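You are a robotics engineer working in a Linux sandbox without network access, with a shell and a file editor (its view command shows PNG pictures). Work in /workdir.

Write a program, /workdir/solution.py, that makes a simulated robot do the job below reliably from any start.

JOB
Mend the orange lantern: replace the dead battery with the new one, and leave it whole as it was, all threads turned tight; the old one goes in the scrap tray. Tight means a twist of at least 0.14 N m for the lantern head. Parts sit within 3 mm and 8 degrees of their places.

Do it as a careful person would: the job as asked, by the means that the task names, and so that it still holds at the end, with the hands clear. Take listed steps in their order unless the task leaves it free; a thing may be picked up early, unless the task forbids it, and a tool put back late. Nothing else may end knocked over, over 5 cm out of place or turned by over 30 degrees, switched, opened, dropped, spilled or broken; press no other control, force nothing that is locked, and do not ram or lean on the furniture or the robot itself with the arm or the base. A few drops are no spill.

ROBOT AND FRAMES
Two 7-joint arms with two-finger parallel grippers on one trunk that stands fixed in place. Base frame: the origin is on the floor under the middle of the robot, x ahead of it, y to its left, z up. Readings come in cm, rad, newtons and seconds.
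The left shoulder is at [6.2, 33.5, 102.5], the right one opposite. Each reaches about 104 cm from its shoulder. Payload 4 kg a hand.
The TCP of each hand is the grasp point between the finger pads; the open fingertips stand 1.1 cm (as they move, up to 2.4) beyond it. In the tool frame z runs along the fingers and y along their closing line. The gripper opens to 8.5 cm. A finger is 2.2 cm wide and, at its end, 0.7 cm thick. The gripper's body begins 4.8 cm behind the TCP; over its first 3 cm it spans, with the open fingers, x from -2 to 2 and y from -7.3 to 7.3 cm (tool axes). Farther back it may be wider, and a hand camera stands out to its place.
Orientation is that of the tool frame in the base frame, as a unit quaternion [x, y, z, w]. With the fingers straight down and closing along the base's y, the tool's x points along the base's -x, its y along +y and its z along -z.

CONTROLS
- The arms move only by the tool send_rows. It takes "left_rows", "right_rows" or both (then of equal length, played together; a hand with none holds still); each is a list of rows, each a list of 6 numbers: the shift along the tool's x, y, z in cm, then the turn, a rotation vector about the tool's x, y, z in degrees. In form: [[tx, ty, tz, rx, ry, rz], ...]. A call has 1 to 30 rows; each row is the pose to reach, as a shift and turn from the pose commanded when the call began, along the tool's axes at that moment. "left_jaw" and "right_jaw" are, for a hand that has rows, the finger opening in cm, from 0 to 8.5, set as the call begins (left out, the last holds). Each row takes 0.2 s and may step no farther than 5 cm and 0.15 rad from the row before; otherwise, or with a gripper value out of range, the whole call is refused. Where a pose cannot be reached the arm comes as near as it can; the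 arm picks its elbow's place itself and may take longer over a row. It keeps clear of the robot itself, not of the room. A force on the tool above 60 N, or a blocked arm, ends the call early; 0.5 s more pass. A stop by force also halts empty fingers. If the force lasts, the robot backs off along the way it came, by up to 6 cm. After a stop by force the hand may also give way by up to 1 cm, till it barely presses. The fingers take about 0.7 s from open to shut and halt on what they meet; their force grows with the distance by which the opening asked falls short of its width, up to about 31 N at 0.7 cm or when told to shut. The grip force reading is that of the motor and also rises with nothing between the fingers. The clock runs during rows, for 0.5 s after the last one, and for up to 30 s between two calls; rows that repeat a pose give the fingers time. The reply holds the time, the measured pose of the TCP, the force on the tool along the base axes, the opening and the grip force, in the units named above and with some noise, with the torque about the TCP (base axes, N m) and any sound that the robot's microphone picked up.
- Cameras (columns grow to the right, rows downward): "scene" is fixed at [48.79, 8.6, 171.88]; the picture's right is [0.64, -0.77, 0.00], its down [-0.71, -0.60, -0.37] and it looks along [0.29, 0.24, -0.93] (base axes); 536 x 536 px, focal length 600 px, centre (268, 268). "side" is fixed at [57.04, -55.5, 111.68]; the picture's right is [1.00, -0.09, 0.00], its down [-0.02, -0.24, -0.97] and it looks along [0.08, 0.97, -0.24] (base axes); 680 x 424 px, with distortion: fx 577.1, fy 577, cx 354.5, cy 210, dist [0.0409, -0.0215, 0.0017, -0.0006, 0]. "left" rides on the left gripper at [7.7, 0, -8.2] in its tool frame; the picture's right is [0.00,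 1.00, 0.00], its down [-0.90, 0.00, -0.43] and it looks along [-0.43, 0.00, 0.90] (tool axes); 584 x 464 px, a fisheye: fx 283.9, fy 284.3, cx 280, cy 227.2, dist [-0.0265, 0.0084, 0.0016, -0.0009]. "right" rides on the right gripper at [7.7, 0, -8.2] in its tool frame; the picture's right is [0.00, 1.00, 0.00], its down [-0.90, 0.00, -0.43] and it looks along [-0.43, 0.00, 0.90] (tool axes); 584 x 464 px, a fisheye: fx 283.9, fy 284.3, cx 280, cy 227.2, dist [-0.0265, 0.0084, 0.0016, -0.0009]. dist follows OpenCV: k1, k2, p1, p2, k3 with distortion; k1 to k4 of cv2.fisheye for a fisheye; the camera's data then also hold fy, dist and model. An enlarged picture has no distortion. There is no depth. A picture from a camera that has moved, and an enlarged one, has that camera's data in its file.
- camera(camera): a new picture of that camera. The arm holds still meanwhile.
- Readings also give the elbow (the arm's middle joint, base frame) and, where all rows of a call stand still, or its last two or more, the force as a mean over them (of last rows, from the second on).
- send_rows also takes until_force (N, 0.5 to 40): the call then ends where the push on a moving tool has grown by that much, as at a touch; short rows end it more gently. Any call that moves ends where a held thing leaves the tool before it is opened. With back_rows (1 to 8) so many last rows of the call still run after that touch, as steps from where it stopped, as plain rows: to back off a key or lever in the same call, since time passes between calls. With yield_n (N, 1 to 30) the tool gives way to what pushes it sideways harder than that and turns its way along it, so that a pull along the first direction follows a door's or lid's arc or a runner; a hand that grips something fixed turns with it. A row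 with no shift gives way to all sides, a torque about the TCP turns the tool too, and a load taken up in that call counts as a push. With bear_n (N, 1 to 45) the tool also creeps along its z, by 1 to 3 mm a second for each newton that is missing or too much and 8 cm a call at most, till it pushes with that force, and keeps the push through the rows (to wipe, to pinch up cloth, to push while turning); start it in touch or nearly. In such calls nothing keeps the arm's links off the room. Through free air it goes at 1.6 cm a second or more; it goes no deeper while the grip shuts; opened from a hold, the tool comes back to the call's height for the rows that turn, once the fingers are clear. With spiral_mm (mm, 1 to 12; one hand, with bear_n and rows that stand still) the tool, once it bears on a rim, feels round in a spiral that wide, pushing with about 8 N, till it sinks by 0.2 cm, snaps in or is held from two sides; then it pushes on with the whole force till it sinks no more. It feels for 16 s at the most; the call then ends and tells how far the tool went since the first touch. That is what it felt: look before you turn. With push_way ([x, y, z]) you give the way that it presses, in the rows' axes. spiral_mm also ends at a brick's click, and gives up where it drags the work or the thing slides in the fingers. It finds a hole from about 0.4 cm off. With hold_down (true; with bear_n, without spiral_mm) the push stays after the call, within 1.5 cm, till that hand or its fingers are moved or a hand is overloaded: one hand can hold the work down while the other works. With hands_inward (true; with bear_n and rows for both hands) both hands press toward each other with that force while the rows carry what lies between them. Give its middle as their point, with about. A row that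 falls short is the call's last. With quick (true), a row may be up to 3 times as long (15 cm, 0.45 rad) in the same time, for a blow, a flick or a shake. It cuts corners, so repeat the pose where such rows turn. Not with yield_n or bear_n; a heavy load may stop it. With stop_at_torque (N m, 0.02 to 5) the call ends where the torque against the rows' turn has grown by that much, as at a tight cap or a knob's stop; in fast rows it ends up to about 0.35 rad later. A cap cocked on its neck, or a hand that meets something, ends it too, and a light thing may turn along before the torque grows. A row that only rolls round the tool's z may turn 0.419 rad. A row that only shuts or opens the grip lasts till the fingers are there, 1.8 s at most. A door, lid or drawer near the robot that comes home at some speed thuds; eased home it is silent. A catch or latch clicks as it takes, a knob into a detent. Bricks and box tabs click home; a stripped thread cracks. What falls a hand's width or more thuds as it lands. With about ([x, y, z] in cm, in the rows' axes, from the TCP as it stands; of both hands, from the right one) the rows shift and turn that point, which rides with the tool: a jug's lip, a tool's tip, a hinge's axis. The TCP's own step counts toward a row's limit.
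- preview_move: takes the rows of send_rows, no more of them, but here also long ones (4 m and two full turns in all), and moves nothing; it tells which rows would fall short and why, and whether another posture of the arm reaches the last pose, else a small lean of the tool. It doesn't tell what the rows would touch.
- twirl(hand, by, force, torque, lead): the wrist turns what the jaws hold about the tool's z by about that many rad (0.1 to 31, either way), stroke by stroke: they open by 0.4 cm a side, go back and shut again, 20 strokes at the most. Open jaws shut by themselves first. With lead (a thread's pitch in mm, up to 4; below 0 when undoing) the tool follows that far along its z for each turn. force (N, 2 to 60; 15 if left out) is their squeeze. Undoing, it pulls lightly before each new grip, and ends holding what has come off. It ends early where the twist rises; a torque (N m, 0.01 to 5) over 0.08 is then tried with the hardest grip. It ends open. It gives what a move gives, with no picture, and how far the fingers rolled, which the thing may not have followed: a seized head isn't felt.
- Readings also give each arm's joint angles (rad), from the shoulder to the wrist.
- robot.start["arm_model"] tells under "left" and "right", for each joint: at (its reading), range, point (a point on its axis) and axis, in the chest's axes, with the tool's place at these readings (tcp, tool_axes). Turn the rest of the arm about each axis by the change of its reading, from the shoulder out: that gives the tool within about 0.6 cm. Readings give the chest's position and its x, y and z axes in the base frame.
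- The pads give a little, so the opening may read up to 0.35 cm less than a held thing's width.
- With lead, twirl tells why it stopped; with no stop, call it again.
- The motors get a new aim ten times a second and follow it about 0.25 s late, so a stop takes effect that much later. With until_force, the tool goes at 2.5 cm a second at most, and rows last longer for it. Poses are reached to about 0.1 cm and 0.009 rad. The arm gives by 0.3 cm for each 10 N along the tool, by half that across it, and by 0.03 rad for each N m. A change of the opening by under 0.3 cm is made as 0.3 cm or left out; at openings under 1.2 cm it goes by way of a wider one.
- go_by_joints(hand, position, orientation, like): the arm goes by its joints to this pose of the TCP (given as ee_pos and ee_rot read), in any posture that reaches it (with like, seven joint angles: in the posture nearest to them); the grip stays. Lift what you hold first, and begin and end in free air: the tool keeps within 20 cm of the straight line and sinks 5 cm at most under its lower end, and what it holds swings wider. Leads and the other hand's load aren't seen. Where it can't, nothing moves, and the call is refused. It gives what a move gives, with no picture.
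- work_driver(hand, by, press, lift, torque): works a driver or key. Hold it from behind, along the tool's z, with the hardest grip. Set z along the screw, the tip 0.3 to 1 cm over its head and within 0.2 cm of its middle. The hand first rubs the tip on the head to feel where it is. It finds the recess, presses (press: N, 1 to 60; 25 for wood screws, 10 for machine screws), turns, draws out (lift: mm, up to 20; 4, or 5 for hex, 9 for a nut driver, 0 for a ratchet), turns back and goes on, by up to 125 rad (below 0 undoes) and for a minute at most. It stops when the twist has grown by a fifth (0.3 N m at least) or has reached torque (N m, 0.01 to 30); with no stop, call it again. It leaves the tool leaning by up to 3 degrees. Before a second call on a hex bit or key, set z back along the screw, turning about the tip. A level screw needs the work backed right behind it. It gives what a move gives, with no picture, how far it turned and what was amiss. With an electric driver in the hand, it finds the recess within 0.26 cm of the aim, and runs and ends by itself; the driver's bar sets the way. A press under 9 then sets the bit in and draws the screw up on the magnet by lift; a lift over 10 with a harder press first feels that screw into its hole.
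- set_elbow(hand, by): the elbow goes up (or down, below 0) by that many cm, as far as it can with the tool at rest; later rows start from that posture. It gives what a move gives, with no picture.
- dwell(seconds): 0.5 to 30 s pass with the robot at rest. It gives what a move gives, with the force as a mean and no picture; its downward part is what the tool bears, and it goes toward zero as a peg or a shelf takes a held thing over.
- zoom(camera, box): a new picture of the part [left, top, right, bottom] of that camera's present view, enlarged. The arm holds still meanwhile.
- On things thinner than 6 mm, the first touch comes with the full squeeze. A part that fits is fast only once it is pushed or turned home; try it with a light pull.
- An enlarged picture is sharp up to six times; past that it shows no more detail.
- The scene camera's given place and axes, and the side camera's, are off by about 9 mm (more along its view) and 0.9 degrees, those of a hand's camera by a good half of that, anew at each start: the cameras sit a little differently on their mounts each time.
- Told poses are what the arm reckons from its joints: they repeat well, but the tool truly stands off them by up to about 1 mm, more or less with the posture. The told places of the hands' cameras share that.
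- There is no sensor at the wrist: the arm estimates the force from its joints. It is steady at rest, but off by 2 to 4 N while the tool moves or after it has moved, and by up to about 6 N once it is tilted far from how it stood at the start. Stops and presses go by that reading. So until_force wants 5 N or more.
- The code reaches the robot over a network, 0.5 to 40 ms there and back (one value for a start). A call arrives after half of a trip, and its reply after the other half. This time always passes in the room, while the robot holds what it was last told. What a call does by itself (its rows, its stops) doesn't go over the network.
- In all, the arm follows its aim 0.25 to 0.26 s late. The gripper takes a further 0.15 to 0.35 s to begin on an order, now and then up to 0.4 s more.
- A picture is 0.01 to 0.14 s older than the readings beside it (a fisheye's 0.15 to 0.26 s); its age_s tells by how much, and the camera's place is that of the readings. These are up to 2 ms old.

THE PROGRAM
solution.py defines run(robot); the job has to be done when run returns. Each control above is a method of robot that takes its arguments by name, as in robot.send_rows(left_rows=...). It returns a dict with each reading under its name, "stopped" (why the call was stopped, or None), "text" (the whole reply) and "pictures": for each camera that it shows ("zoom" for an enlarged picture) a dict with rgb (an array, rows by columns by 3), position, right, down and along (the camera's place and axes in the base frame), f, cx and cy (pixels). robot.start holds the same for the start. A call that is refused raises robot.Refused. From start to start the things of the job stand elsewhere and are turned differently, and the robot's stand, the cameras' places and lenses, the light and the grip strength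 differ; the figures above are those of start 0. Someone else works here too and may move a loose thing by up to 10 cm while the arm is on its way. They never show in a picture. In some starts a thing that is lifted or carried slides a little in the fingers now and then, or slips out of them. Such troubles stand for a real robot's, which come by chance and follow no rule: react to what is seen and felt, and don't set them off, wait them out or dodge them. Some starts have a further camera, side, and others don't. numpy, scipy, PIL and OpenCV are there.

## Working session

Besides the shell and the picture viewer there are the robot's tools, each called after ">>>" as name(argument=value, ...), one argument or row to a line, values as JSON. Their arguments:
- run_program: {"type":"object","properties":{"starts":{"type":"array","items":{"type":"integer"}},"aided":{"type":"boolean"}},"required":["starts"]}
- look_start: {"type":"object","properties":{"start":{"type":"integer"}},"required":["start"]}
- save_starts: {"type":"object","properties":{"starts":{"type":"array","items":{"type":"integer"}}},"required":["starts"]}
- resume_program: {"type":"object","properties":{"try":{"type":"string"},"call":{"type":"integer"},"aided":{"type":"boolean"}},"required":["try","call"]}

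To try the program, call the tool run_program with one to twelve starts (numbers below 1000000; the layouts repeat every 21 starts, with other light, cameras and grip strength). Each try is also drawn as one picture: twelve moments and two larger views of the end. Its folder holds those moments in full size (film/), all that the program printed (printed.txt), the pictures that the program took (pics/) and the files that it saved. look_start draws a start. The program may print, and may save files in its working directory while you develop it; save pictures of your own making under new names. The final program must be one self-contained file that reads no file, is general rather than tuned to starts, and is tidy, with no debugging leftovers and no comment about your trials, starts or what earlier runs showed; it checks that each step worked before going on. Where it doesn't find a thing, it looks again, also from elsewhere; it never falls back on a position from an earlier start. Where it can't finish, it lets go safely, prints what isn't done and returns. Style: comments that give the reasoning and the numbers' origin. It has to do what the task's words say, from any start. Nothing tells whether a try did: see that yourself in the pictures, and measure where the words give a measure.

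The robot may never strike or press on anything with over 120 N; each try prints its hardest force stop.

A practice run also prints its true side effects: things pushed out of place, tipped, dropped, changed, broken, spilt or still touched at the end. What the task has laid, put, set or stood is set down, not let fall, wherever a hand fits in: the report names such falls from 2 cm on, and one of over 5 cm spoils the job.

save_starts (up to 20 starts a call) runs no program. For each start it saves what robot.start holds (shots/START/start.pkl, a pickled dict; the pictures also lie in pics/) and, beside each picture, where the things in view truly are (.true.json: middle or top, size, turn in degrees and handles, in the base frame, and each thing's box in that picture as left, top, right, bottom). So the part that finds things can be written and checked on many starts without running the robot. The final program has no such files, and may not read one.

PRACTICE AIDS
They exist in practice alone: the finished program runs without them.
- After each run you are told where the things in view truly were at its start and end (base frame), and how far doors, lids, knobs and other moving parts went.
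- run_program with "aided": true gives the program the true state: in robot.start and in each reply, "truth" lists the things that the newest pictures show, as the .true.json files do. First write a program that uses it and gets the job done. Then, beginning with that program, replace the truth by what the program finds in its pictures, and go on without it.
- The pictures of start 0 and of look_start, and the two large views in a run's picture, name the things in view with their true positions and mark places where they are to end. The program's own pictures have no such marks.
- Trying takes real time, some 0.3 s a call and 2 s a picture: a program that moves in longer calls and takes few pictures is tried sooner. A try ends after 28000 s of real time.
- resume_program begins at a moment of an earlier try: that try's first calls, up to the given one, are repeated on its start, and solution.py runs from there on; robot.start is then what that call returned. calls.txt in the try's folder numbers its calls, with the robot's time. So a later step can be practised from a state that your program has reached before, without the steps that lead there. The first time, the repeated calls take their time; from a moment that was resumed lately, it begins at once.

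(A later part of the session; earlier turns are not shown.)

View /workdir/dev/m1.png

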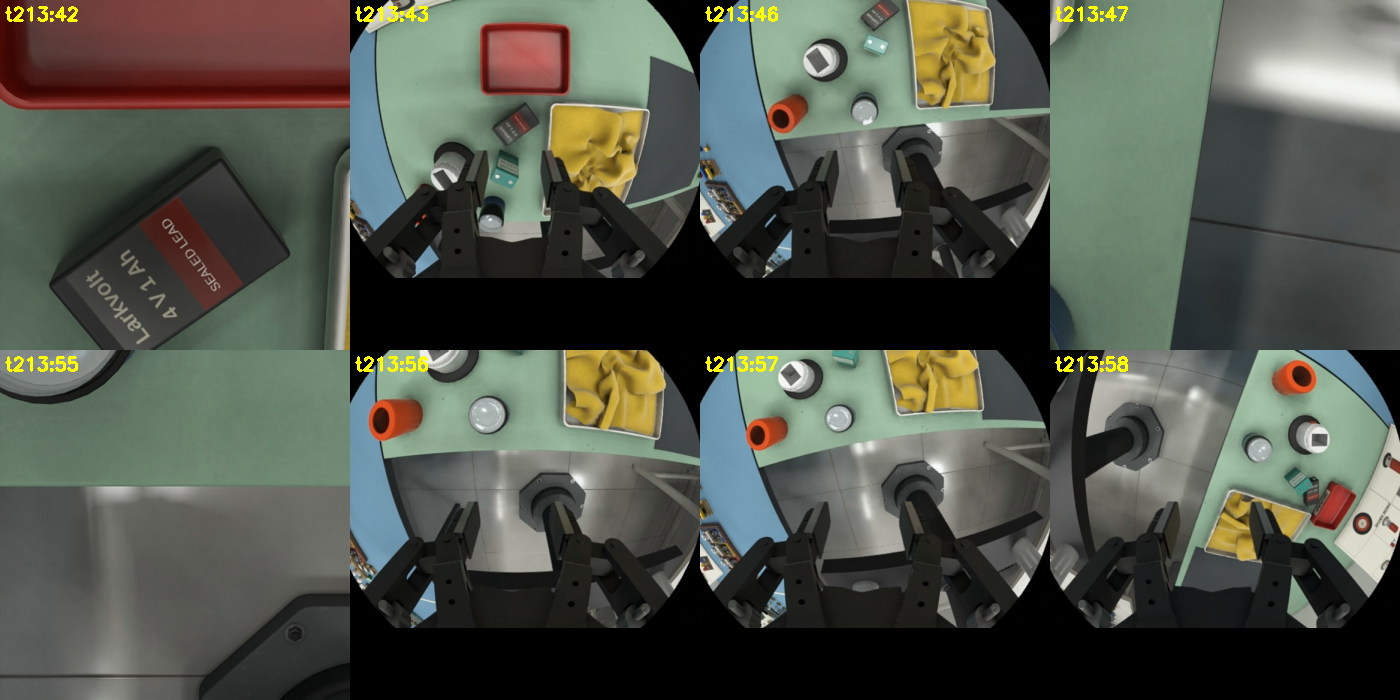

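```bash
cd /workdir; ls; ls dev src; wc -l src/*; cat dev/mk.sh; cat src/10_shapes.py src/20_vision.py
```

```text
dev
pics
runs
shots
solution.py
src
start0
dev:
base.py
col.py
col2.py
debug.py
e1.py
e2.py
ed.py
holds.pkl
inject.py
last.sh
lib.py
m1.png
m2.png
mk.sh
mkset.py
mm.py
montage.py
mounts.pkl
pp.py
set.pkl
show.py
src_v1
src_v2
sum.sh
t1.py
t10.py
t11.py
t12.py
t13.py
t14.py
t15.py
t16.py
t2.py
t3.py
t4.py
t5.py
t6.py
t7.py
t8.py
t9.py
v0.py
v1.py

src:
10_shapes.py
20_vision.py
30_arm.py
40_things.py
50_eyes.py
60_hands.py
70_job.py
  122 src/10_shapes.py
  233 src/20_vision.py
  100 src/30_arm.py
  133 src/40_things.py
  335 src/50_eyes.py
  261 src/60_hands.py
  254 src/70_job.py
 1438 total
#!/bin/bash
# builds solution.py; "dev" appends the logging, "inject" the logging and the fault injection
cd /workdir; cat src/*.py > solution.py; [ -n "$1" ] && cat dev/debug.py >> solution.py; [ "$1" = inject ] && cat dev/inject.py >> solution.py; python -c "import solution" && wc -l solution.py
"""Change the battery of the orange lantern.

The lantern is a white body on a black foot. The battery stands in a pocket of the body, on it
rests a loose stack (contact cap, light, reflector, lens), and the orange head is screwed down
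over that. One arm unscrews the head, lifts the stack off in one piece, swaps the batteries and
builds the lantern up again, pressing the foot on the bench so that the body doesn't turn along.

Each thing is measured just before it is handled, by fitting its outline to the edges in the
hand camera's picture. Lengths are in cm and angles in degrees.
"""
import contextlib
import copy
import math

import cv2
import numpy as np
from scipy import ndimage
from scipy.spatial.transform import Rotation

UP = np.array([0.0, 0.0, 1.0])
DOWN = Rotation.from_quat([0, 1, 0, 0])     # the tool with its fingers straight down, at yaw 0
STILL = [0.0] * 6


class GiveUp(Exception):
    """The job can't be carried on."""


class Lost(Exception):
    """The thing that should be in the fingers isn't."""


def turn(axis, angle):
    return Rotation.from_euler(axis, angle, degrees=True)


def attitude(yaw, lean=0.0):
    """The tool pointing down, turned by yaw, then leant about the fingers' closing line."""
    return turn('z', yaw) * DOWN * turn('y', lean)


def nearest(angle, to, period=360):
    return angle + period * round((to - angle) / period)


def bearing(vector):
    return math.degrees(math.atan2(vector[1], vector[0]))


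def apart(a, b):
    return math.hypot(a[0] - b[0], a[1] - b[1])


# ---------------------------------------------------------------------------------------------
# Shapes. A shape is a list of convex parts (corner points, surface), each hiding those before
# it as seen from above. Its origin is the middle of its underside. The sizes are the parts'
# own, measured by fitting these outlines to close-up pictures.

def drum(*sections, x=0.0):
    """A round part from its (radius, height) sections."""
    around = np.radians(np.arange(0, 360, 6))
    return np.vstack([np.c_[x + r * np.cos(around), r * np.sin(around), np.full(60, z)]
                      for r, z in sections])


def block(xs, ys, zs):
    return np.array([[x, y, z] for x in xs for y in ys for z in zs], float)


def rounded(half_x, half_y, z, radius=0.95):
    """A rectangle with round corners, with points all along its sides as a fisheye bends them."""
    circle = drum((8, z))
    core = np.clip(circle, [radius - half_x, radius - half_y, z], [half_x - radius, half_y - radius, z])
    return core + radius * (circle - core) / np.linalg.norm(circle - core, axis=1, keepdims=True)


def posed(parts, at, rotation=Rotation.identity()):
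    return [(rotation.apply(points) + at, surface) for points, surface in parts]


def battery(surface, terminal):
    """A standing battery, its wide side along x, with terminals of that radius."""
    return [(block((-1.74, 1.74), (-1.09, 1.09), (0, 6.1)), surface),
            (drum((terminal, 6.29), x=-1), 'trim'), (drum((terminal, 6.29), x=1), 'trim')]


def toppled_battery(surface, band, label):
    """A battery on its wide side. Its top is toward +x, which the two fields of its label show."""
    return [(block((-3.05, 3.05), (-1.74, 1.74), (0, 2.18)), surface),
            (block((-1.5, -0.1), (-1.6, 1.6), (2.18,)), band),
            (block((-0.1, 2.55), (-1.6, 1.6), (2.18,)), label)]


NECK = 5.8      # height of the body's top, into which the pocket is sunk
TRAVEL = 0.6    # of the head on its thread: three turns of 2 mm
BODY = [(drum((4.19, 0), (4.19, 0.85)), 'dark'),
        (drum((2.8, 1.03), (2.8, 4.75), (2.35, NECK)), 'white')]
POCKET = [(drum((2.35, NECK)), 'trim'), (block((-1.81, 1.81), (-1.16, 1.16), (NECK,)), 'dark')]
STACK = [(drum((2.39, 0), (2.39, 2.15)), 'blue'), (drum((2.34, 2.15), (2.34, 5.05)), 'black'),
         (drum((2.07, 4.95), (2.04, 5.9)), 'trim')]
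HEAD = [(drum((2.85, 0), (2.85, 6.97), (2.72, 7.25)), 'orange'), (drum((1.8, 7.25)), 'hole')]
TRAY = [(np.vstack([rounded(5.7, 4.7, 0), rounded(6, 5, 2.7), rounded(6, 5, 3)]), 'red')]


def finger_length(gap):
    """How far the fingertips stand beyond the TCP: they swing on links 5.7 long, which stand
    straight at an opening of 1.2 and give the stated 1.1 at the full opening."""
    return 2.4 - 5.715 + math.sqrt(5.715 ** 2 - (gap / 2 - 0.59) ** 2)


def gripper(gap):
    """Body, pads, knuckles and links of the gripper in the tool frame."""
    tip, half = finger_length(gap), gap / 2
    parts = [block((-2, 2), (-7.3, 7.3), (-7.8, -5.4))]
    for side in (1, -1):
        parts += [block((-1.1, 1.1), (half, half + 0.8), (tip - 0.1, tip - 3.9)) * [1, side, 1],
                  block((-1.4, 1.4), (half + 0.7, half + 2.2), (tip - 2.4, tip - 5)) * [1, side, 1],
                  np.vstack([block((-1.5, 1.5), (half + 0.2, half + 3.5), (tip - 4.6,)),
                             block((-2, 2), (1.6, 7.3), (-5.4,))]) * [1, side, 1]]
    return [(points, None) for points in parts]


# ---------------------------------------------------------------------------------------------
# Pictures

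BENCH_RGB = np.array([125, 150, 129])   # pictures are balanced so that the bench has this colour

# Ranges of hue (degrees), saturation and value of the surfaces in a balanced picture. The
# battery's sides mirror the bench and go green, but stay far more saturated than it.
COLOURS = {'bench': [(95, 150, 0.09, 0.28, 0.22, 9)],
           'orange': [(6.5, 26, 0.35, 1, 0.1, 9)],
           'red': [(-14, 6.5, 0.3, 1, 0.15, 9)],
           'teal': [(152, 195, 0.12, 1, 0.12, 9), (130, 152, 0.3, 1, 0.12, 9)],
           'blue': [(175, 245, 0.2, 1, 0, 0.5)],
           'white': [(-60, 300, 0, 0.14, 0.24, 9)],
           'dark': [(-60, 300, 0, 1, 0, 0.3)],
           'black': [(-60, 300, 0, 1, 0, 0.33)]}

# The mix of R, G and B that drops when one leaves a surface; at the others any change counts.
EDGES = {'dark': (-0.6, -0.4, 0), 'white': (0.5, 0, 0.5), 'orange': (1, -1, 0),
         'red': (1, -1, 0), 'teal': (-1.5, 0.4, 0.4), 'hole': (-1, 1, 0)}


def white_balance(picture):
    """Channel gains that undo a camera's colour cast, taken from the pale green bench top."""
    rgb = cv2.GaussianBlur(picture['rgb'].astype(np.float32), (0, 0), 1)
    hue, saturation, value = cv2.split(cv2.cvtColor(rgb / 255, cv2.COLOR_RGB2HSV))
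    green = (hue > 60) & (hue < 172) & (saturation > 0.08) & (saturation < 0.35) & (value > 0.3)
    return BENCH_RGB / np.median(rgb[green], axis=0) if green.mean() > 0.02 else np.ones(3)


class View:
    """A picture with its camera, and the shapes known to stand in front of everything in it."""

    def __init__(self, picture, gain, mount=np.zeros(6), front=()):
        self.lens = picture
        self.rgb = cv2.GaussianBlur((picture['rgb'] * gain).astype(np.float32), (0, 0), 1)
        self.size = np.array(self.rgb.shape[1::-1])
        self.masks = {}
        self.remount(mount)
        self.hidden = np.uint8(0)
        self.hidden = np.where(self.paint(front) > 0, 255, 0).astype(np.uint8)

    def remount(self, mount):
        """Correct the told camera pose by a shift and a rotation vector in its own axes."""
        axes = np.array([self.lens['right'], self.lens['down'], self.lens['along']])
        self.eye = np.array(self.lens['position']) + mount[:3] @ axes
        self.axes = Rotation.from_rotvec(mount[3:]).as_matrix().T @ axes

    def project(self, points):
        lens, ray = self.lens, (points - self.eye) @ self.axes.T
        if lens.get('model') == 'fisheye':
            off_axis = np.maximum(np.hypot(ray[..., 0], ray[..., 1]), 1e-9)
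            angle = np.minimum(np.arctan2(off_axis, ray[..., 2]), 1.7)
            scale = angle * np.polyval([*lens['dist'][::-1], 1], angle ** 2) / off_axis
        else:
            scale = 1 / np.maximum(ray[..., 2], 0.5)
        focal = [lens['f'], lens.get('fy', lens['f'])]
        return ray[..., :2] * scale[..., None] * focal + [lens['cx'], lens['cy']]

    def mask(self, colour):
        if colour not in self.masks:
            hue, saturation, value = cv2.split(cv2.cvtColor(self.rgb / 255, cv2.COLOR_RGB2HSV))
            hue = (hue + 60) % 360 - 60
            self.masks[colour] = np.any([(hue >= h0) & (hue < h1) & (saturation >= s0)
                                         & (saturation <= s1) & (value >= v0) & (value <= v1)
                                         for h0, h1, s0, s1, v0, v1 in COLOURS[colour]], axis=0)
        return self.masks[colour]

    def sample(self, image, points, outside=False):
        """The image's values where the points are seen."""
        pixel = self.project(points).round().astype(int)
        inside = ((pixel >= 0) & (pixel < self.size)).all(-1)
        pixel[~inside] = 0
        return np.where(inside, image[pixel[..., 1], pixel[..., 0]], outside)

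    def paint(self, parts):
        """For each pixel the number of the foremost part, counted from 1: 0 where there is none,
        255 where a shape in front hides it."""
        numbers = np.zeros(self.rgb.shape[:2], np.uint8)
        for number, (points, _) in enumerate(parts, 1):
            corners = np.clip(self.project(points), -4000, 4000).round().astype(np.int32)
            cv2.fillConvexPoly(numbers, cv2.convexHull(corners), number)
        return numbers | self.hidden

    def likeness(self, parts):
        """How well the picture's colours suit the shape, from 0 to 1, and the share of bench just
        around it. Small parts count for more than their area; a mostly hidden shape counts less."""
        pixels = self.project(np.vstack([points for points, _ in parts]))
        margin = int(np.clip(np.ptp(pixels, axis=0).min() / 6, 3, 30))
        left, top = np.clip(pixels.min(0).astype(int) - margin, 0, self.size - 1)
        right, bottom = np.clip(pixels.max(0).astype(int) + margin, 0, self.size - 1) + 1
        window = np.s_[top:bottom, left:right]
        numbers = self.paint(parts)[window]
        suited, weights = 0.0, 1e-9
        for number, (_, surface) in enumerate(parts, 1):
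            own = numbers == number
            if surface in COLOURS and own.any():
                suited += self.mask(surface)[window][own].mean() * math.sqrt(own.sum())
                weights += math.sqrt(own.sum())
        area = cv2.contourArea(cv2.convexHull(pixels.astype(np.float32)))
        visible = np.count_nonzero((numbers > 0) & (numbers <= len(parts))) / max(area, 60)
        around = self.mask('bench')[window][numbers == 0]
        return suited / weights * min(1, visible / 0.6), around.mean() if around.size else 0.0

    def trace(self, parts, reach):
        """Every 4 px along the visible outline of the parts, search across it for an edge.

        Returns for each sample the two corner points that it lies between, its share of the way,
        the outward normal, the edge's pixel and whether there was an edge at all."""
        foremost = cv2.dilate(self.paint(parts), np.ones((7, 7), np.uint8))
        steps = np.arange(-reach - 2, reach + 3)
        found, first = [], 0
        for number, (points, surface) in enumerate(parts, 1):
            pixels = self.project(points)
            hull = cv2.convexHull(pixels.astype(np.float32), returnPoints=False)[:, 0]
            sides = pixels[np.roll(hull, -1)] - pixels[hull]
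            lengths = np.maximum(np.hypot(*sides.T), 1e-6)
            ends = np.cumsum(lengths)
            along = np.arange(2, ends[-1], 4)
            side = np.searchsorted(ends, along)
            share = 1 - (ends[side] - along) / lengths[side]
            spot = pixels[hull[side]] + sides[side] * share[:, None]
            seen = ((spot > 4) & (spot < self.size - 5)).all(1)
            seen[seen] = foremost[spot[seen, 1].astype(int), spot[seen, 0].astype(int)] <= number
            if seen.any():
                side, share, spot = side[seen], share[seen], spot[seen]
                normal = sides[side, ::-1] * [1, -1] / lengths[side, None]
                line = (spot[:, None] + normal[:, None] * steps[:, None]).astype(np.float32)
                colours = cv2.remap(self.rgb, line[..., 0], line[..., 1], cv2.INTER_LINEAR,
                                    borderMode=cv2.BORDER_REPLICATE)
                drop = (colours[:, :-2] - colours[:, 2:]) / 2
                drop = (drop @ np.float32(EDGES[surface]) if surface in EDGES
                        else 0.7 * np.linalg.norm(drop, axis=2))
                before, here, after = drop[:, :-2], drop[:, 1:-1], drop[:, 2:]
                # Strong and near peaks win; 2 grey levels a pixel is just above the grain.
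                merit = (((here >= before) & (here > after) & (here > 2)) * np.sqrt(np.abs(here))
                         * np.exp(-0.5 * (steps[2:-2] / reach) ** 2))
                best = np.arange(len(merit)), merit.argmax(1)
                bend = np.minimum(before[best] - 2 * here[best] + after[best], -1e-6)
                offset = steps[2:-2][best[1]] + np.clip((before[best] - after[best]) / bend / 2, -1, 1)
                found.append((first + hull[side], first + np.roll(hull, -1)[side], share, normal,
                              spot + normal * offset[:, None], merit[best] > 0))
            first += len(points)
        return [np.concatenate(column) for column in zip(*found)]

    def misses(self, parts, trace):
        """By how many pixels the outline passes each traced edge."""
        start, end, share, normal, edge, _ = trace
        pixels = self.project(np.vstack([points for points, _ in parts]))
        return ((pixels[start] + (pixels[end] - pixels[start]) * share[:, None] - edge) * normal).sum(1)

    def same_edges(self, parts, later):
        """The share of the shape's crosswise edges that a later picture shows at the same pixels."""
        again = copy.copy(self)
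        again.rgb = later.rgb
        *_, normal, edge, real = self.trace(parts, 8)
        *_, edge_later, real_later = again.trace(parts, 8)
        crosswise = real & (np.abs(normal[:, 1]) > 0.6)
        same = real_later & (np.hypot(*(edge_later - edge).T) < 2)
        return np.count_nonzero(same & crosswise) / max(1, np.count_nonzero(crosswise))


def fit(views, model, guess, spread, reaches):
    """Fit model(values, view), a shape, to the edges of the views.

    spread is how far each value may be expected to lie from its guess. The edges are traced anew
    within each of the shrinking reaches. Returns the values and the share of the outline that
    has an edge within 1.5 px."""
    guess, spread = np.array(guess, float), np.array(spread, float)
    scaled, unit = np.zeros(len(guess)), np.eye(len(guess))

    def misses(scaled):
        return np.concatenate([view.misses(model(guess + scaled * spread, view), trace)
                               for view, trace in zip(views, traces)])

    for reach in reaches:
        traces = [view.trace(model(guess + scaled * spread, view), reach) for view in views]
        if not all(traces):
            return guess, 0.0
        real = np.concatenate([trace[5] for trace in traces])
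        miss, step = misses(scaled), np.zeros(len(guess))
        slopes = np.stack([(misses(scaled + 0.01 * axis) - miss) / 0.01 for axis in unit], axis=1)
        for _ in range(6):
            # Cauchy weights drop stray edges. Neighbouring samples err together, so each counts
            # as if it were good to 2.5 px only.
            weight = real / (1 + ((miss + slopes @ step) / (reach / 4)) ** 2) / 2.5 ** 2
            step = -np.linalg.solve(slopes.T @ (slopes * weight[:, None]) + unit,
                                    slopes.T @ (weight * miss) + scaled)
        scaled = scaled + step
    return guess + scaled * spread, float(np.mean(real & (np.abs(misses(scaled)) < 1.5)))


def align(view, model, guess, steps):
    """Change the values in ever smaller steps for as long as the colours of model(values) suit the
    picture better. That is rough, but unlike a fit to edges it works from far off."""
    def rated(values):
        colour, bench = view.likeness(model(values))
        return colour + bench / 2, values

    best = rated(np.array(guess, float))
    for scale in (1, 0.5, 0.25, 0.125):
        moves = [sign * scale * move for move in np.diag(steps) if move.any() for sign in (1, -1)]
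        for _ in range(6):
            better = max((rated(best[1] + move) for move in moves), key=lambda entry: entry[0])
            if better[0] <= best[0]:
                break
            best = better
    return best[1]


def scan(view, parts, places, yaws=(0,)):
    """The up to three places at which the shape's colours suit the picture best.

    Only what has bench around it counts, which rules out the drawings on the leaflet."""
    quick = 1
    for points, surface in parts:
        if surface in COLOURS:
            inner = 0.8 * points[::max(1, len(points) // 16)] + 0.2 * points.mean(0)
            shown = view.mask(surface) & (view.hidden == 0)
            quick = quick * (0.05 + view.sample(shown, places[:, None] + inner).mean(1))
    ring = np.abs(np.vstack([points for points, _ in parts])[:, :2]).max() + 3
    around = view.sample(view.mask('bench'), places[:, None] + drum((ring, 0))[::4]).mean(1)
    rated = []
    for place in places[np.argsort(-quick * np.minimum(around, 0.2))[:150]]:
        for yaw in yaws:
            colour, bench = view.likeness(posed(parts, place, turn('z', yaw)))
            rated.append((colour * min(1, bench / 0.3), place))
    best = []
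    for score, place in sorted(rated, key=lambda entry: -entry[0]):
        if score > 0.45 and len(best) < 3 and all(apart(place, other) > 2.5 for other in best):
            best.append(place)
    return best
```

```bash
cd /workdir; cat src/30_arm.py src/40_things.py src/50_eyes.py
```

```text
# ---------------------------------------------------------------------------------------------
# The arm

WRIST = 31.0    # from the wrist's middle to the TCP (arm model)
REACH = 72.0    # from the shoulder to the wrist's middle; the straight arm has 73.4
ROLL = 150      # yaw used to either side of the last joint's middle; it has 175
TOUCH = 6       # N; the force reading is off by up to 4 N in motion


class Arm:
    """One arm, with the tool's orientation given as yaw and lean (see attitude).

    The yaw isn't wrapped, so that it tells how far the last joint is wound: that joint stands in
    the middle of its range at the yaw self.mid."""

    def __init__(self, robot, side):
        self.robot, self.side = robot, side
        model = robot.start['arm_model'][side]
        self.shoulder = np.array(robot.start['chest position']) + [*model['point'][0][:2], 0]
        self.roll_sense = -np.sign(np.dot(model['axis'][6], model['tool_axes'][2]))
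        self.mid = 0.0
        self.note(robot.start)

    def note(self, reply):
        def read(name):
            return np.array(reply[f'{self.side}_{name}'], float)

        self.pos, self.rot = read('ee_pos'), Rotation.from_quat(read('ee_rot'))
        self.gap, self.force, self.torque = float(read('finger_gap')), read('force'), read('torque')
        roll = self.roll_sense * math.degrees(read('joint angles')[6])
        self.yaw = nearest(bearing(self.rot.apply([0, 1, 0])) - 90, self.mid + roll)
        self.mid = self.yaw - roll
        along = attitude(self.yaw).inv().apply(self.rot.apply([0, 0, 1]))
        self.lean = math.degrees(math.atan2(along[0], along[2]))
        self.stopped = reply['stopped']

    def rows(self, rows, jaw=None, **options):
        options[f'{self.side}_rows'] = np.array(rows, float).tolist()
        if jaw is not None:
            options[f'{self.side}_jaw'] = float(jaw)
        self.note(self.robot.send_rows(**options))

    def jaw(self, opening):
        self.rows([STILL], opening)

    def go(self, position, yaw=None, lean=None, step=2.5, jaw=None, rest=0, **options):
        """Move in a straight line, step cm a row, then rest some rows. False if it stays short."""
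        start = np.r_[self.pos, self.yaw, self.lean]
        way = np.r_[position, self.yaw if yaw is None else yaw,
                    self.lean if lean is None else lean] - start
        count = max(1, math.ceil(np.linalg.norm(way[:3]) / step),
                    math.ceil(np.abs(way[3:]).sum() / 7.5))     # a row may turn by 8.6 degrees
        poses = [start + way * min(1, k / count) for k in range(1, count + rest + 1)]
        for first in range(0, len(poses), 20):                  # 20 rows stay under half a turn
            back = self.rot.inv()
            self.rows([np.r_[back.apply(pose[:3] - self.pos),
                             (back * attitude(*pose[3:])).as_rotvec(degrees=True)]
                       for pose in poses[first:first + 20]], jaw, **options)
            short = poses[:first + 20][-1] - np.r_[self.pos, self.yaw, self.lean]
            if self.stopped or np.abs(short).max() > 2:
                return False
        return True

    def settle(self, position):
        """Get to within 0.3 mm of a near position, as seen from above.

        The joints stick for about a millimetre of the tool's way, so each correction is made
        together with a small hop that sets them moving."""
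        for _ in range(5):
            if apart(position, self.pos) < 0.03:
                return
            shift = np.r_[self.rot.inv().apply(0.6 * (position - self.pos)), 0, 0, 0]
            self.rows([shift + [0, 0, -0.6, 0, 0, 0], shift, shift])

    def roll(self, yaw, step, **options):
        """Turn the upright tool on the spot to that yaw."""
        by = self.yaw - yaw
        count = min(30, max(1, math.ceil(abs(by) / step)))
        self.rows([[0, 0, 0, 0, 0, by * k / count] for k in range(1, count + 1)], **options)

    def outward(self, position):
        """The yaw at which the camera is on the far side of the position, so that a positive lean
        points the fingers away from the robot. The last joint is then near its middle."""
        return nearest(bearing(position - self.shoulder) + 180, self.mid)

    def stretch(self, position, yaw=0.0, lean=0.0):
        """How far from the shoulder the wrist is in that pose."""
        return np.linalg.norm(position - attitude(yaw, lean).apply([0, 0, WRIST]) - self.shoulder)

    def least_lean(self, position, yaw, leans, short=-1.0):
        """The first of the leans at which the arm is short of the position by no more than that."""
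        return min(leans, key=lambda lean: max(REACH + short, self.stretch(position, yaw, lean)))

    def within_reach(self, position, yaw=0.0, lean=0.0):
        """The position, drawn in toward the shoulder if the arm is too short for it."""
        wrist = position - attitude(yaw, lean).apply([0, 0, WRIST]) - self.shoulder
        excess = 1 - math.sqrt(REACH ** 2 - wrist[2] ** 2) / math.hypot(*wrist[:2])
        return position - max(0, excess) * wrist * [1, 1, 0]


# ---------------------------------------------------------------------------------------------
# The things and the bench

class Thing:
    """A thing of the job: its shape, how it is gripped and where it was last seen.

    width is what the fingers close on and tip how far over its underside the fingertips are then.
    seat is the height of its underside over the bench when it is in place on the lantern, and rim
    the height that its underside has to pass on the way there. period is the turn after which it
    looks the same; 0 for a round thing."""

    def __init__(self, name, parts, period=0, width=0.0, tip=0.0, seat=0.0, rim=0.0):
        self.name, self.parts, self.period = name, parts, period
        self.width, self.tip, self.seat, self.rim = width, tip, seat, rim
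        self.load = []                  # the shape of what it carries
        self.shift = np.zeros(3)        # how far that sits from where it belongs
        self.at, self.yaw = None, 0.0

    def shape(self, at=None, yaw=None, shift=None):
        at, yaw = self.at if at is None else at, turn('z', self.yaw if yaw is None else yaw)
        shift = self.shift if shift is None else shift
        return posed(self.parts, at, yaw) + posed(self.load, at + shift, yaw)

    def corners(self):
        return np.vstack([points for points, _ in self.parts + self.load])

    @property
    def radius(self):
        return np.hypot(*self.corners()[:, :2].T).max()

    @property
    def height(self):
        return self.corners()[:, 2].max()

    @property
    def carried(self):
        """Its underside over the bench while it is carried: 1.5 over the open lantern with its
        battery, which is taller than all else, or over the rim that it has to pass."""
        return max(7.5, self.rim) + 1.5


class Hold:
    """How a thing lies in the fingers.

    offset is its origin in the tool frame, lean the tool's lean at which it is upright, twist its
    yaw less the tool's, and gap the fingers' opening on it. slide is how it has moved since it
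    was taken: a shift, and a tilt about the line between the pads."""

    PADS = np.array([0, 0, 1.5])

    def __init__(self, thing, at, arm, lean=0.0, twist=0.0):
        self.thing, self.twist, self.gap = thing, twist, arm.gap
        self.taken = arm.rot.inv().apply(at - arm.pos) * [1, 0, 1], lean    # the fingers centre it
        self.slide = np.zeros(4)
        self.misfit = np.zeros(4)   # the slide that the camera sees before there is any
        self.seen = None            # the view and the shape when it was last measured

    def pose(self, slide):
        offset, lean = self.taken
        return self.PADS + turn('y', slide[3]).apply(offset - self.PADS) + slide[:3], lean - slide[3]

    @property
    def offset(self):
        return self.pose(self.slide)[0]

    @property
    def lean(self):
        return self.pose(self.slide)[1]

    def shape(self, arm, slide=None):
        offset, lean = self.pose(self.slide if slide is None else slide)
        upright = arm.rot * attitude(0, lean).inv() * turn('z', self.twist)
        return posed(self.thing.parts + self.thing.load, arm.pos + arm.rot.apply(offset), upright)

    def place(self, arm):
        return arm.pos + arm.rot.apply(self.offset)

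    def tcp(self, at, yaw):
        """Where the TCP is when the thing stands upright at that place, the tool at that yaw."""
        return at - attitude(yaw, self.lean).apply(self.offset)


class Bench:
    """The bench top: its height, and a map of where it has been seen bare."""

    CELL = 0.5

    def __init__(self):
        self.height = 74.0      # a usual bench; measured together with the camera's mount
        self.x, self.y = np.meshgrid(np.arange(35, 105, self.CELL), np.arange(-80, 80, self.CELL),
                                     indexing='ij')
        self.bare = np.zeros(self.x.shape, bool)

    def points(self):
        return np.dstack([self.x, self.y, np.full(self.x.shape, self.height)])

    def places(self, near=None, within=0.0):
        """Places a centimetre apart, everywhere or near a given one."""
        places = self.points()[::2, ::2].reshape(-1, 3)
        return places if near is None else places[np.hypot(*(places - near)[:, :2].T) < within]

    def update(self, view, known=None):
        """Enter what the view shows. Only where the known shapes are given does a patch that looks
        taken count as taken, for it may just lie behind one of them."""
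        bare = view.sample(view.mask('bench') & (view.hidden == 0), self.points())
        if known is not None:
            covered = cv2.dilate(view.paint(known), np.ones((15, 15), np.uint8))
            near = np.linalg.norm(self.points() - view.eye, axis=2) < 40    # short of the lens's rim
            self.bare &= ~(near & view.sample((covered == 0) & (view.rgb.max(2) > 45), self.points()))
        self.bare |= bare

    def room(self, things, ignoring=()):
        """For each cell the distance to the nearest thing, unknown patch or edge of the bench, less
        1.5 for rims that overhang and for the scene camera's error."""
        bare = self.bare.copy()
        for thing in ignoring:
            bare |= np.hypot(self.x - thing.at[0], self.y - thing.at[1]) < thing.radius + 2
        bare = ndimage.binary_closing(bare)     # specks and scratches are no obstacles
        for thing in things:
            if not thing.period:
                bare &= np.hypot(self.x - thing.at[0], self.y - thing.at[1]) > thing.radius
            else:
                local = turn('z', -thing.yaw).apply((self.points() - thing.at).reshape(-1, 3))
                outside = np.abs(local[:, :2]) > np.abs(thing.corners()[:, :2]).max(0)
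                bare &= outside.any(1).reshape(bare.shape)
        return ndimage.distance_transform_edt(bare) * self.CELL - 1.5

    def lookup(self, grid, points):
        index = (np.asarray(points)[..., :2] - [self.x[0, 0], self.y[0, 0]]) / self.CELL
        index = np.clip(index.round().astype(int), 0, np.array(grid.shape) - 1)
        return grid[index[..., 0], index[..., 1]]


# ---------------------------------------------------------------------------------------------
# Finding and measuring

HOVER = 16.5    # TCP over the bench between things: the fingertips clear the lantern by 2
SURVEY = 24.0   # TCP over the bench for a look round
FINE = (20, 10, 5, 3)   # the reaches of a fit in a close-up, where a millimetre is some 6 px


class Watcher:
    """Keeps track of the things with the cameras."""

    def __init__(self, robot):
        self.robot, self.bench = robot, Bench()
        self.arm = self.hold = None
        self.mount, self.gain = np.zeros(6), np.ones(3)
        # A battery stands 1.5 proud of the neck, so the fingertips can go 0.3 over the neck.
        # The stack is taken by its lowest part, the cap. The head is taken so high that the
        # gripper's body stays 2 over it.
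        self.dead = Thing('dead battery', battery('dark', 0.43), 180, 2.2, 4.9, 1.2, NECK)
        self.new = Thing('new battery', battery('teal', 0.29), 180, 2.2, 4.9, 1.2, NECK)
        self.toppled = {
            self.dead: Thing('dead battery', toppled_battery('dark', 'red', 'trim'), 360, 3.5, 0.3),
            self.new: Thing('new battery', toppled_battery('teal', 'teal', 'white'), 360, 3.5, 0.3)}
        self.stack = Thing('cap with light, reflector and lens', STACK, 0, 4.8, 0.5, NECK, 7.5)
        self.head = Thing('head', HEAD, 0, 5.7, 2.8, 4.85, 11.7)
        self.tray = Thing('scrap tray', TRAY, 180)
        self.lantern = Thing('lantern', BODY, 0, 5.7, 7.65)
        self.inside = [self.dead, self.stack, self.head]    # what is on the lantern, bottom first
        self.dress()

    def dress(self, rise=0.0):
        """Give the lantern the shape of what is uppermost on it, that much over its seat."""
        lantern, top = self.lantern, self.inside[-1] if self.inside else None
        lantern.shift = rise * UP
        lantern.period = 0 if top in (self.stack, self.head) else 180
        if top is None:
            lantern.parts, lantern.load = BODY + POCKET, []
        elif top.period:
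            (case, surface), *terminals = top.parts
            proud = [(np.maximum(case, [-9, -9, NECK - top.seat - rise]), surface)] + terminals
            lantern.parts, lantern.load = BODY + POCKET[:1], posed(proud, top.seat * UP)
        else:
            lantern.parts, lantern.load = BODY, posed(top.parts, top.seat * UP)

    def standing(self, *but):
        """The things whose place on the bench is known."""
        held = self.hold.thing if self.hold else None
        return [thing for thing in (self.lantern, self.tray, self.new, self.dead, self.stack, self.head)
                if thing.at is not None and thing not in (*self.inside, held, *but)]

    def view(self, picture, with_load=True):
        front = posed(gripper(self.arm.gap), self.arm.pos, self.arm.rot)
        if self.hold and with_load:
            front += self.hold.shape(self.arm)
        return View(picture, self.gain, self.mount, front)

    def wide(self):
        """A whole picture from the hand camera, which also brings the bench's map up to date."""
        picture = self.robot.camera(camera=self.arm.side)['pictures'][self.arm.side]
        if not self.mount.any():
            self.gain = white_balance(picture)
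        view = self.view(picture)
        self.bench.update(view, [part for thing in self.standing() for part in thing.shape()])
        return view

    def overview(self, picture=None):
        """The scene camera's picture."""
        picture = picture or self.robot.camera(camera='scene')['pictures']['scene']
        view = View(picture, white_balance(picture))
        self.bench.update(view)
        return view

    def close_up(self, parts, margin=1.3, with_load=True):
        """An enlarged picture from the hand camera around the shape."""
        start, side = self.robot.start, self.arm.side
        lens = View(start['pictures'][side], 1, self.mount)
        # The camera rides on the hand, so carry the shape along to where the hand was at the start.
        back = Rotation.from_quat(start[f'{side}_ee_rot']) * self.arm.rot.inv()
        pixels = lens.project(back.apply(np.vstack([points for points, _ in parts]) - self.arm.pos)
                              + start[f'{side}_ee_pos'])
        half = np.clip(np.ptp(pixels, axis=0).max() / 2 * margin + 10, 55, 170)
        middle = np.clip((pixels.min(0) + pixels.max(0)) / 2, half, lens.size - half)
        box = np.r_[middle - half, middle + half].astype(int).tolist()
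        return self.view(self.robot.zoom(camera=side, box=box)['pictures']['zoom'], with_load)

    def match(self, view, thing, guesses, reaches):
        """Fit the thing from each guessed (place, yaw) and keep the best fit if it is a real one.

        The share of the outline with edges times the share of suiting colour is over 0.5 for the
        thing itself, unless it is small in the picture, and under 0.3 for anything else."""
        def model(values, _):
            return thing.shape(np.r_[values[:2], level], values[2], values[3:])

        best = (0.35, None, None)
        for at, yaw in guesses:
            level = at[2]
            play = 0.03 if thing.shift[2] < 1 else 0.4      # a load that is only perched may be off
            spread = [1, 1, 10 if thing.period else 1e-3, play, play, 0.2]
            values, support = fit([view], model, np.r_[at[:2], yaw, thing.shift], spread, reaches)
            quality = support * view.likeness(model(values, view))[0]
            if quality > best[0]:
                best = (quality, values, level)
        quality, values, level = best
        if values is None:
            return 0.0
        thing.at, thing.shift = np.r_[values[:2], level], values[3:]
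        if thing.period:
            thing.yaw = nearest(values[2], thing.yaw, thing.period)
        return quality

    def aligned(self, view, thing, at):
        """Guesses (place, yaw) for a thing that is within some 2 cm of that place."""
        def model(values):
            return thing.shape(np.r_[values[:2], at[2]], values[2])

        found = [align(view, model, [*at[:2], thing.yaw + more], [0.8, 0.8, 24 if thing.period else 0])
                 for more in range(0, thing.period or 1, 60)]
        return [(np.r_[values[:2], at[2]], values[2]) for values in found]

    def spot(self, view, thing, near=None, within=0.0):
        """Search a whole picture for the thing, everywhere or near a place."""
        places = self.bench.places(near, within)
        yaws = range(0, thing.period or 1, 30)
        guesses = [guess for at in scan(view, thing.parts + thing.load, places, yaws)
                   for guess in self.aligned(view, thing, at)]
        return self.match(view, thing, guesses, (10, 6, 3, 2)) > 0

    def measure(self, thing):
        """Measure the thing in a close-up; False if it isn't about where it was thought to be."""
        view = self.close_up(thing.shape())
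        before = thing.at, thing.yaw, thing.shift
        if self.match(view, thing, [before[:2]] + self.aligned(view, thing, thing.at), FINE) > 0.4:
            return True
        thing.at, thing.yaw, thing.shift = before
        return False

    def switch_bearing(self):
        """The bearing of the body's orange switch from its axis; None unless it is wholly in view.

        The switch is 1.3 wide, which is 25 degrees, and stands 0.2 out of the wall, 3 up."""
        at = np.r_[self.hold.place(self.arm)[:2], self.bench.height]    # it moves with the hand
        view = self.close_up(posed(BODY, at))
        angles = bearing(view.eye - at) + np.arange(-75, 75.1, 0.5)
        points = at + np.c_[3 * np.cos(np.radians(angles)), 3 * np.sin(np.radians(angles)),
                            np.full(len(angles), 2.9)]
        clear = view.sample(cv2.dilate(view.hidden, np.ones((7, 7), np.uint8)) == 0, points)
        run = np.flatnonzero(view.sample(view.mask('orange') | view.mask('red'), points) & clear)
        clear[[0, -1]] = False
        if len(run) > 20 and np.ptp(run) < 75 and clear[max(0, run[0] - 1):run[-1] + 2].all():
            return angles[run].mean()
        return None

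    def travel(self, position, yaw, lean=0.0, jaw=None):
        """Go to a position over the things, rising first if the hand is lower than that."""
        arm = self.arm
        position = arm.within_reach(position, yaw, lean)
        if arm.pos[2] < position[2] - 1 and apart(arm.pos, position) > 3:
            arm.go(arm.within_reach(np.r_[arm.pos[:2], position[2]], arm.yaw, arm.lean))
        arm.go(position, yaw, lean, 2 if self.hold else 3, jaw, rest=2)
        self.still_holding()

    def still_holding(self):
        """If the cap slips out, the fingers close on the reflector, which is 0.1 narrower."""
        hold = self.hold
        if hold and self.arm.gap < hold.gap - (0.08 if hold.thing is self.stack else 0.5):
            raise Lost(f'the {hold.thing.name} has slipped from the fingers')

    def hover(self, thing, yaw, jaw=None):
        """Bring the camera over the thing. A load in the hand is kept 6 beside the line of sight;
        the empty hand leans if it would otherwise stay more than 3 short."""
        if self.hold:
            under = np.r_[thing.at[:2], self.bench.height + self.hold.thing.carried]
            position, lean = self.hold.tcp(under, yaw) - attitude(yaw).apply([6, 0, 0]), self.hold.lean
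        else:
            position = np.r_[thing.at[:2], self.bench.height + HOVER]
            lean = self.arm.least_lean(position, yaw, range(0, 31, 5), 3)
        self.travel(position, yaw, lean, jaw)

    def search(self, thing):
        """Find a thing that isn't where it was: from here, then from three sides higher up, and
        with the scene camera. A thing that is moved or dropped stays within 20 of its place."""
        arm, lean = self.arm, self.hold.lean if self.hold else 0
        last, within = (self.lantern.at, 45) if thing.at is None else (thing.at, 20)
        for swing in (None, 0, 120, -120):
            if swing is not None:
                self.travel(np.r_[last[:2], self.bench.height + SURVEY], arm.outward(last) + swing, lean)
            if self.spot(self.wide(), thing, last, within):
                return True
        self.travel(arm.shoulder + [36, 0, 0], arm.mid, lean)
        if self.spot(self.overview(), thing, last, within):
            self.hover(thing, arm.outward(thing.at))
            return self.spot(self.wide(), thing, thing.at, 6)
        return False

    def find(self, thing, choose_yaw, jaw=None):
        """Hover over the thing at the yaw that choose_yaw gives, and measure it."""
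        for attempt in range(4):
            if (thing.at is None or attempt) and not self.search(thing):
                break
            self.hover(thing, choose_yaw(), jaw)
            if self.measure(thing):
                return
        raise GiveUp(f"the {thing.name} isn't to be found on the bench")

    def begin(self):
        """Find the lantern, take the arm that is nearer to it and look round from over it."""
        arms = [Arm(self.robot, side) for side in ('left', 'right')]
        view = self.overview(self.robot.start['pictures']['scene'])
        for thing in (self.lantern, self.tray, self.new):
            self.spot(view, thing)
        for self.arm in arms:
            # Should the scene camera not show it, each hand looks over the bench before it.
            for ahead in (45, 60):
                if self.lantern.at is None:
                    self.travel(self.arm.shoulder + [ahead, 0, 0], self.arm.mid)
                    self.spot(self.wide(), self.lantern)
            if self.lantern.at is None:
                self.travel(self.arm.shoulder + [34, 0, 0], self.arm.mid)
        if self.lantern.at is None:
            raise GiveUp("the lantern isn't to be seen")
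        self.arm = min(arms, key=lambda arm: apart(arm.shoulder, self.lantern.at))
        self.travel(np.r_[self.lantern.at[:2], self.bench.height + SURVEY],
                    self.arm.outward(self.lantern.at))
        for _ in range(3):
            if not self.search(self.lantern):
                break
            if self.calibrate():
                view = self.wide()
                for thing in (self.tray, self.new):
                    self.spot(view, thing, self.lantern.at, 45)
                return
        raise GiveUp("the lantern couldn't be measured")

    def calibrate(self):
        """Measure how the hand camera truly sits, which is some 5 mm and half a degree off.

        The lantern is seen from four sides and has to be at one place in all of them. Its known
        size gives the camera's distance; one leaning view tells that from the bench's height."""
        arm, lantern, views = self.arm, self.lantern, []
        middle = arm.outward(lantern.at)
        for swing, lean, height in ((0, 0, SURVEY), (120, 0, 18), (0, 25, 18), (-120, 0, 18)):
            aim = lantern.at + 8 * UP
            self.travel(aim - attitude(middle + swing, lean).apply([0, 0, height - 8]),
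                        middle + swing, lean)
            views.append(self.close_up(lantern.shape(), 1.5))
            if swing:
                self.wide()

        def model(values, view):
            view.remount(values[3:9])
            astray = values[9:].reshape(-1, 3)[views.index(view)]   # the arm's own error in that pose
            return lantern.shape(values[:3] + astray, shift=np.zeros(3))

        spread = [1, 1, 0.1, 0.3, 0.3, 0.7, 0.007, 0.007, 0.007] + [0.02] * 12
        values, support = fit(views, model, np.r_[lantern.at, np.zeros(18)], spread, (60, 40, 20, 10, 5, 3))
        if support < 0.8:       # 0.98 is usual; less means that the lantern was moved meanwhile
            return False
        lantern.at, lantern.shift, self.mount = values[:3], np.zeros(3), values[3:9]
        self.bench.height = values[2]
        return True

    def check_hold(self, fresh=False):
        """See whether the thing has slid in the fingers, and if so how far.

        The look at a fresh grip tells the fit's own error, some millimetres along the view."""
        self.still_holding()
        hold, arm = self.hold, self.arm
        view = self.close_up(hold.shape(arm, np.zeros(4)), 1.35, with_load=False)
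        # Two thirds of the edges and more stay put unless it slides, and under a third if it does.
        if hold.seen and hold.seen[0].same_edges(hold.seen[1], view) > 0.5:
            return

        def fitted(x=0.0, z=0.0, tilt=0.0):
            """A slide is mostly downward, so the further a guess is from that the less it counts."""
            slide, support = fit([view], lambda slide, _: hold.shape(arm, slide),
                                 hold.slide + hold.misfit + [x, 0, z, tilt], [0.2, 0.05, 0.4, 2], FINE)
            doubt = 0.1 * abs(x) + 0.04 * abs(z) + 0.008 * abs(tilt)
            return support * view.likeness(hold.shape(arm, slide))[0] - doubt, slide

        quality, slide = fitted()
        if fresh:
            hold.misfit = slide if quality > 0.45 else hold.misfit
        else:
            if quality < 0.7:
                quality, slide = max((fitted(x, z, tilt) for x in (-0.6, 0, 0.6) for tilt in (-12, 0, 12)
                                      for z in (-0.5, 0, 0.5, 1)), key=lambda result: result[0])
            if quality < 0.3:
                raise Lost(f"the {hold.thing.name} isn't to be seen in the fingers")
            hold.slide = slide - hold.misfit
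        hold.seen = view, hold.shape(arm, hold.slide + hold.misfit)

    def body_offset(self, rises=(0,)):
        """How far the body is from where it was measured, going by what the load leaves visible
        of it; None if it isn't about there."""
        at = self.lantern.at
        view = self.close_up(posed(BODY, at))
        offset, support = max((fit([view], lambda offset, _: posed(BODY, at + offset), rise * UP,
                                   [0.2, 0.2, 0.3], (12, 6, 3)) for rise in rises),
                              key=lambda result: result[1])
        return offset if support > 0.5 else None

    def in_tray(self):
        """Whether the dead battery is in the tray, lying or standing: a dark patch within the red."""
        self.find(self.tray, lambda: self.arm.outward(self.tray.at))
        view = self.close_up(self.tray.shape())
        floor = view.paint(posed([(rounded(5.2, 4.2, 0.4), None)], self.tray.at,
                                 turn('z', self.tray.yaw))) == 1
        # The battery's smallest face covers 9 % of the floor.
        return (view.mask('dark') & ~view.mask('red'))[floor].mean() > 0.04

    def locate(self, thing):
        """See where a thing is that has been let go or has dropped: in its place on the lantern,
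        perched on the rim over that, or else on the bench."""
        lantern = self.lantern
        below = [other for other in self.inside if other is not thing]
        cases = [(below + [thing], TRAVEL if thing is self.head else 0), (below, 0),
                 (below + [thing], thing.rim - thing.seat)]

        def assume(case):
            self.inside, lantern.at, lantern.yaw = case[0], at, yaw
            self.dress(case[1])

        def quality(case):
            assume(case)
            return self.match(view, lantern, [(at, yaw)], FINE)

        for case in cases:
            at, yaw = lantern.at, lantern.yaw
            self.hover(lantern, self.arm.outward(at))
            view = self.close_up(posed(BODY, at) + thing.shape(at + thing.rim * UP))
            if quality(max(cases, key=quality)) > 0.4:
                return
            assume(case)
            self.search(lantern)
        raise GiveUp("the lantern can't be made out")
```

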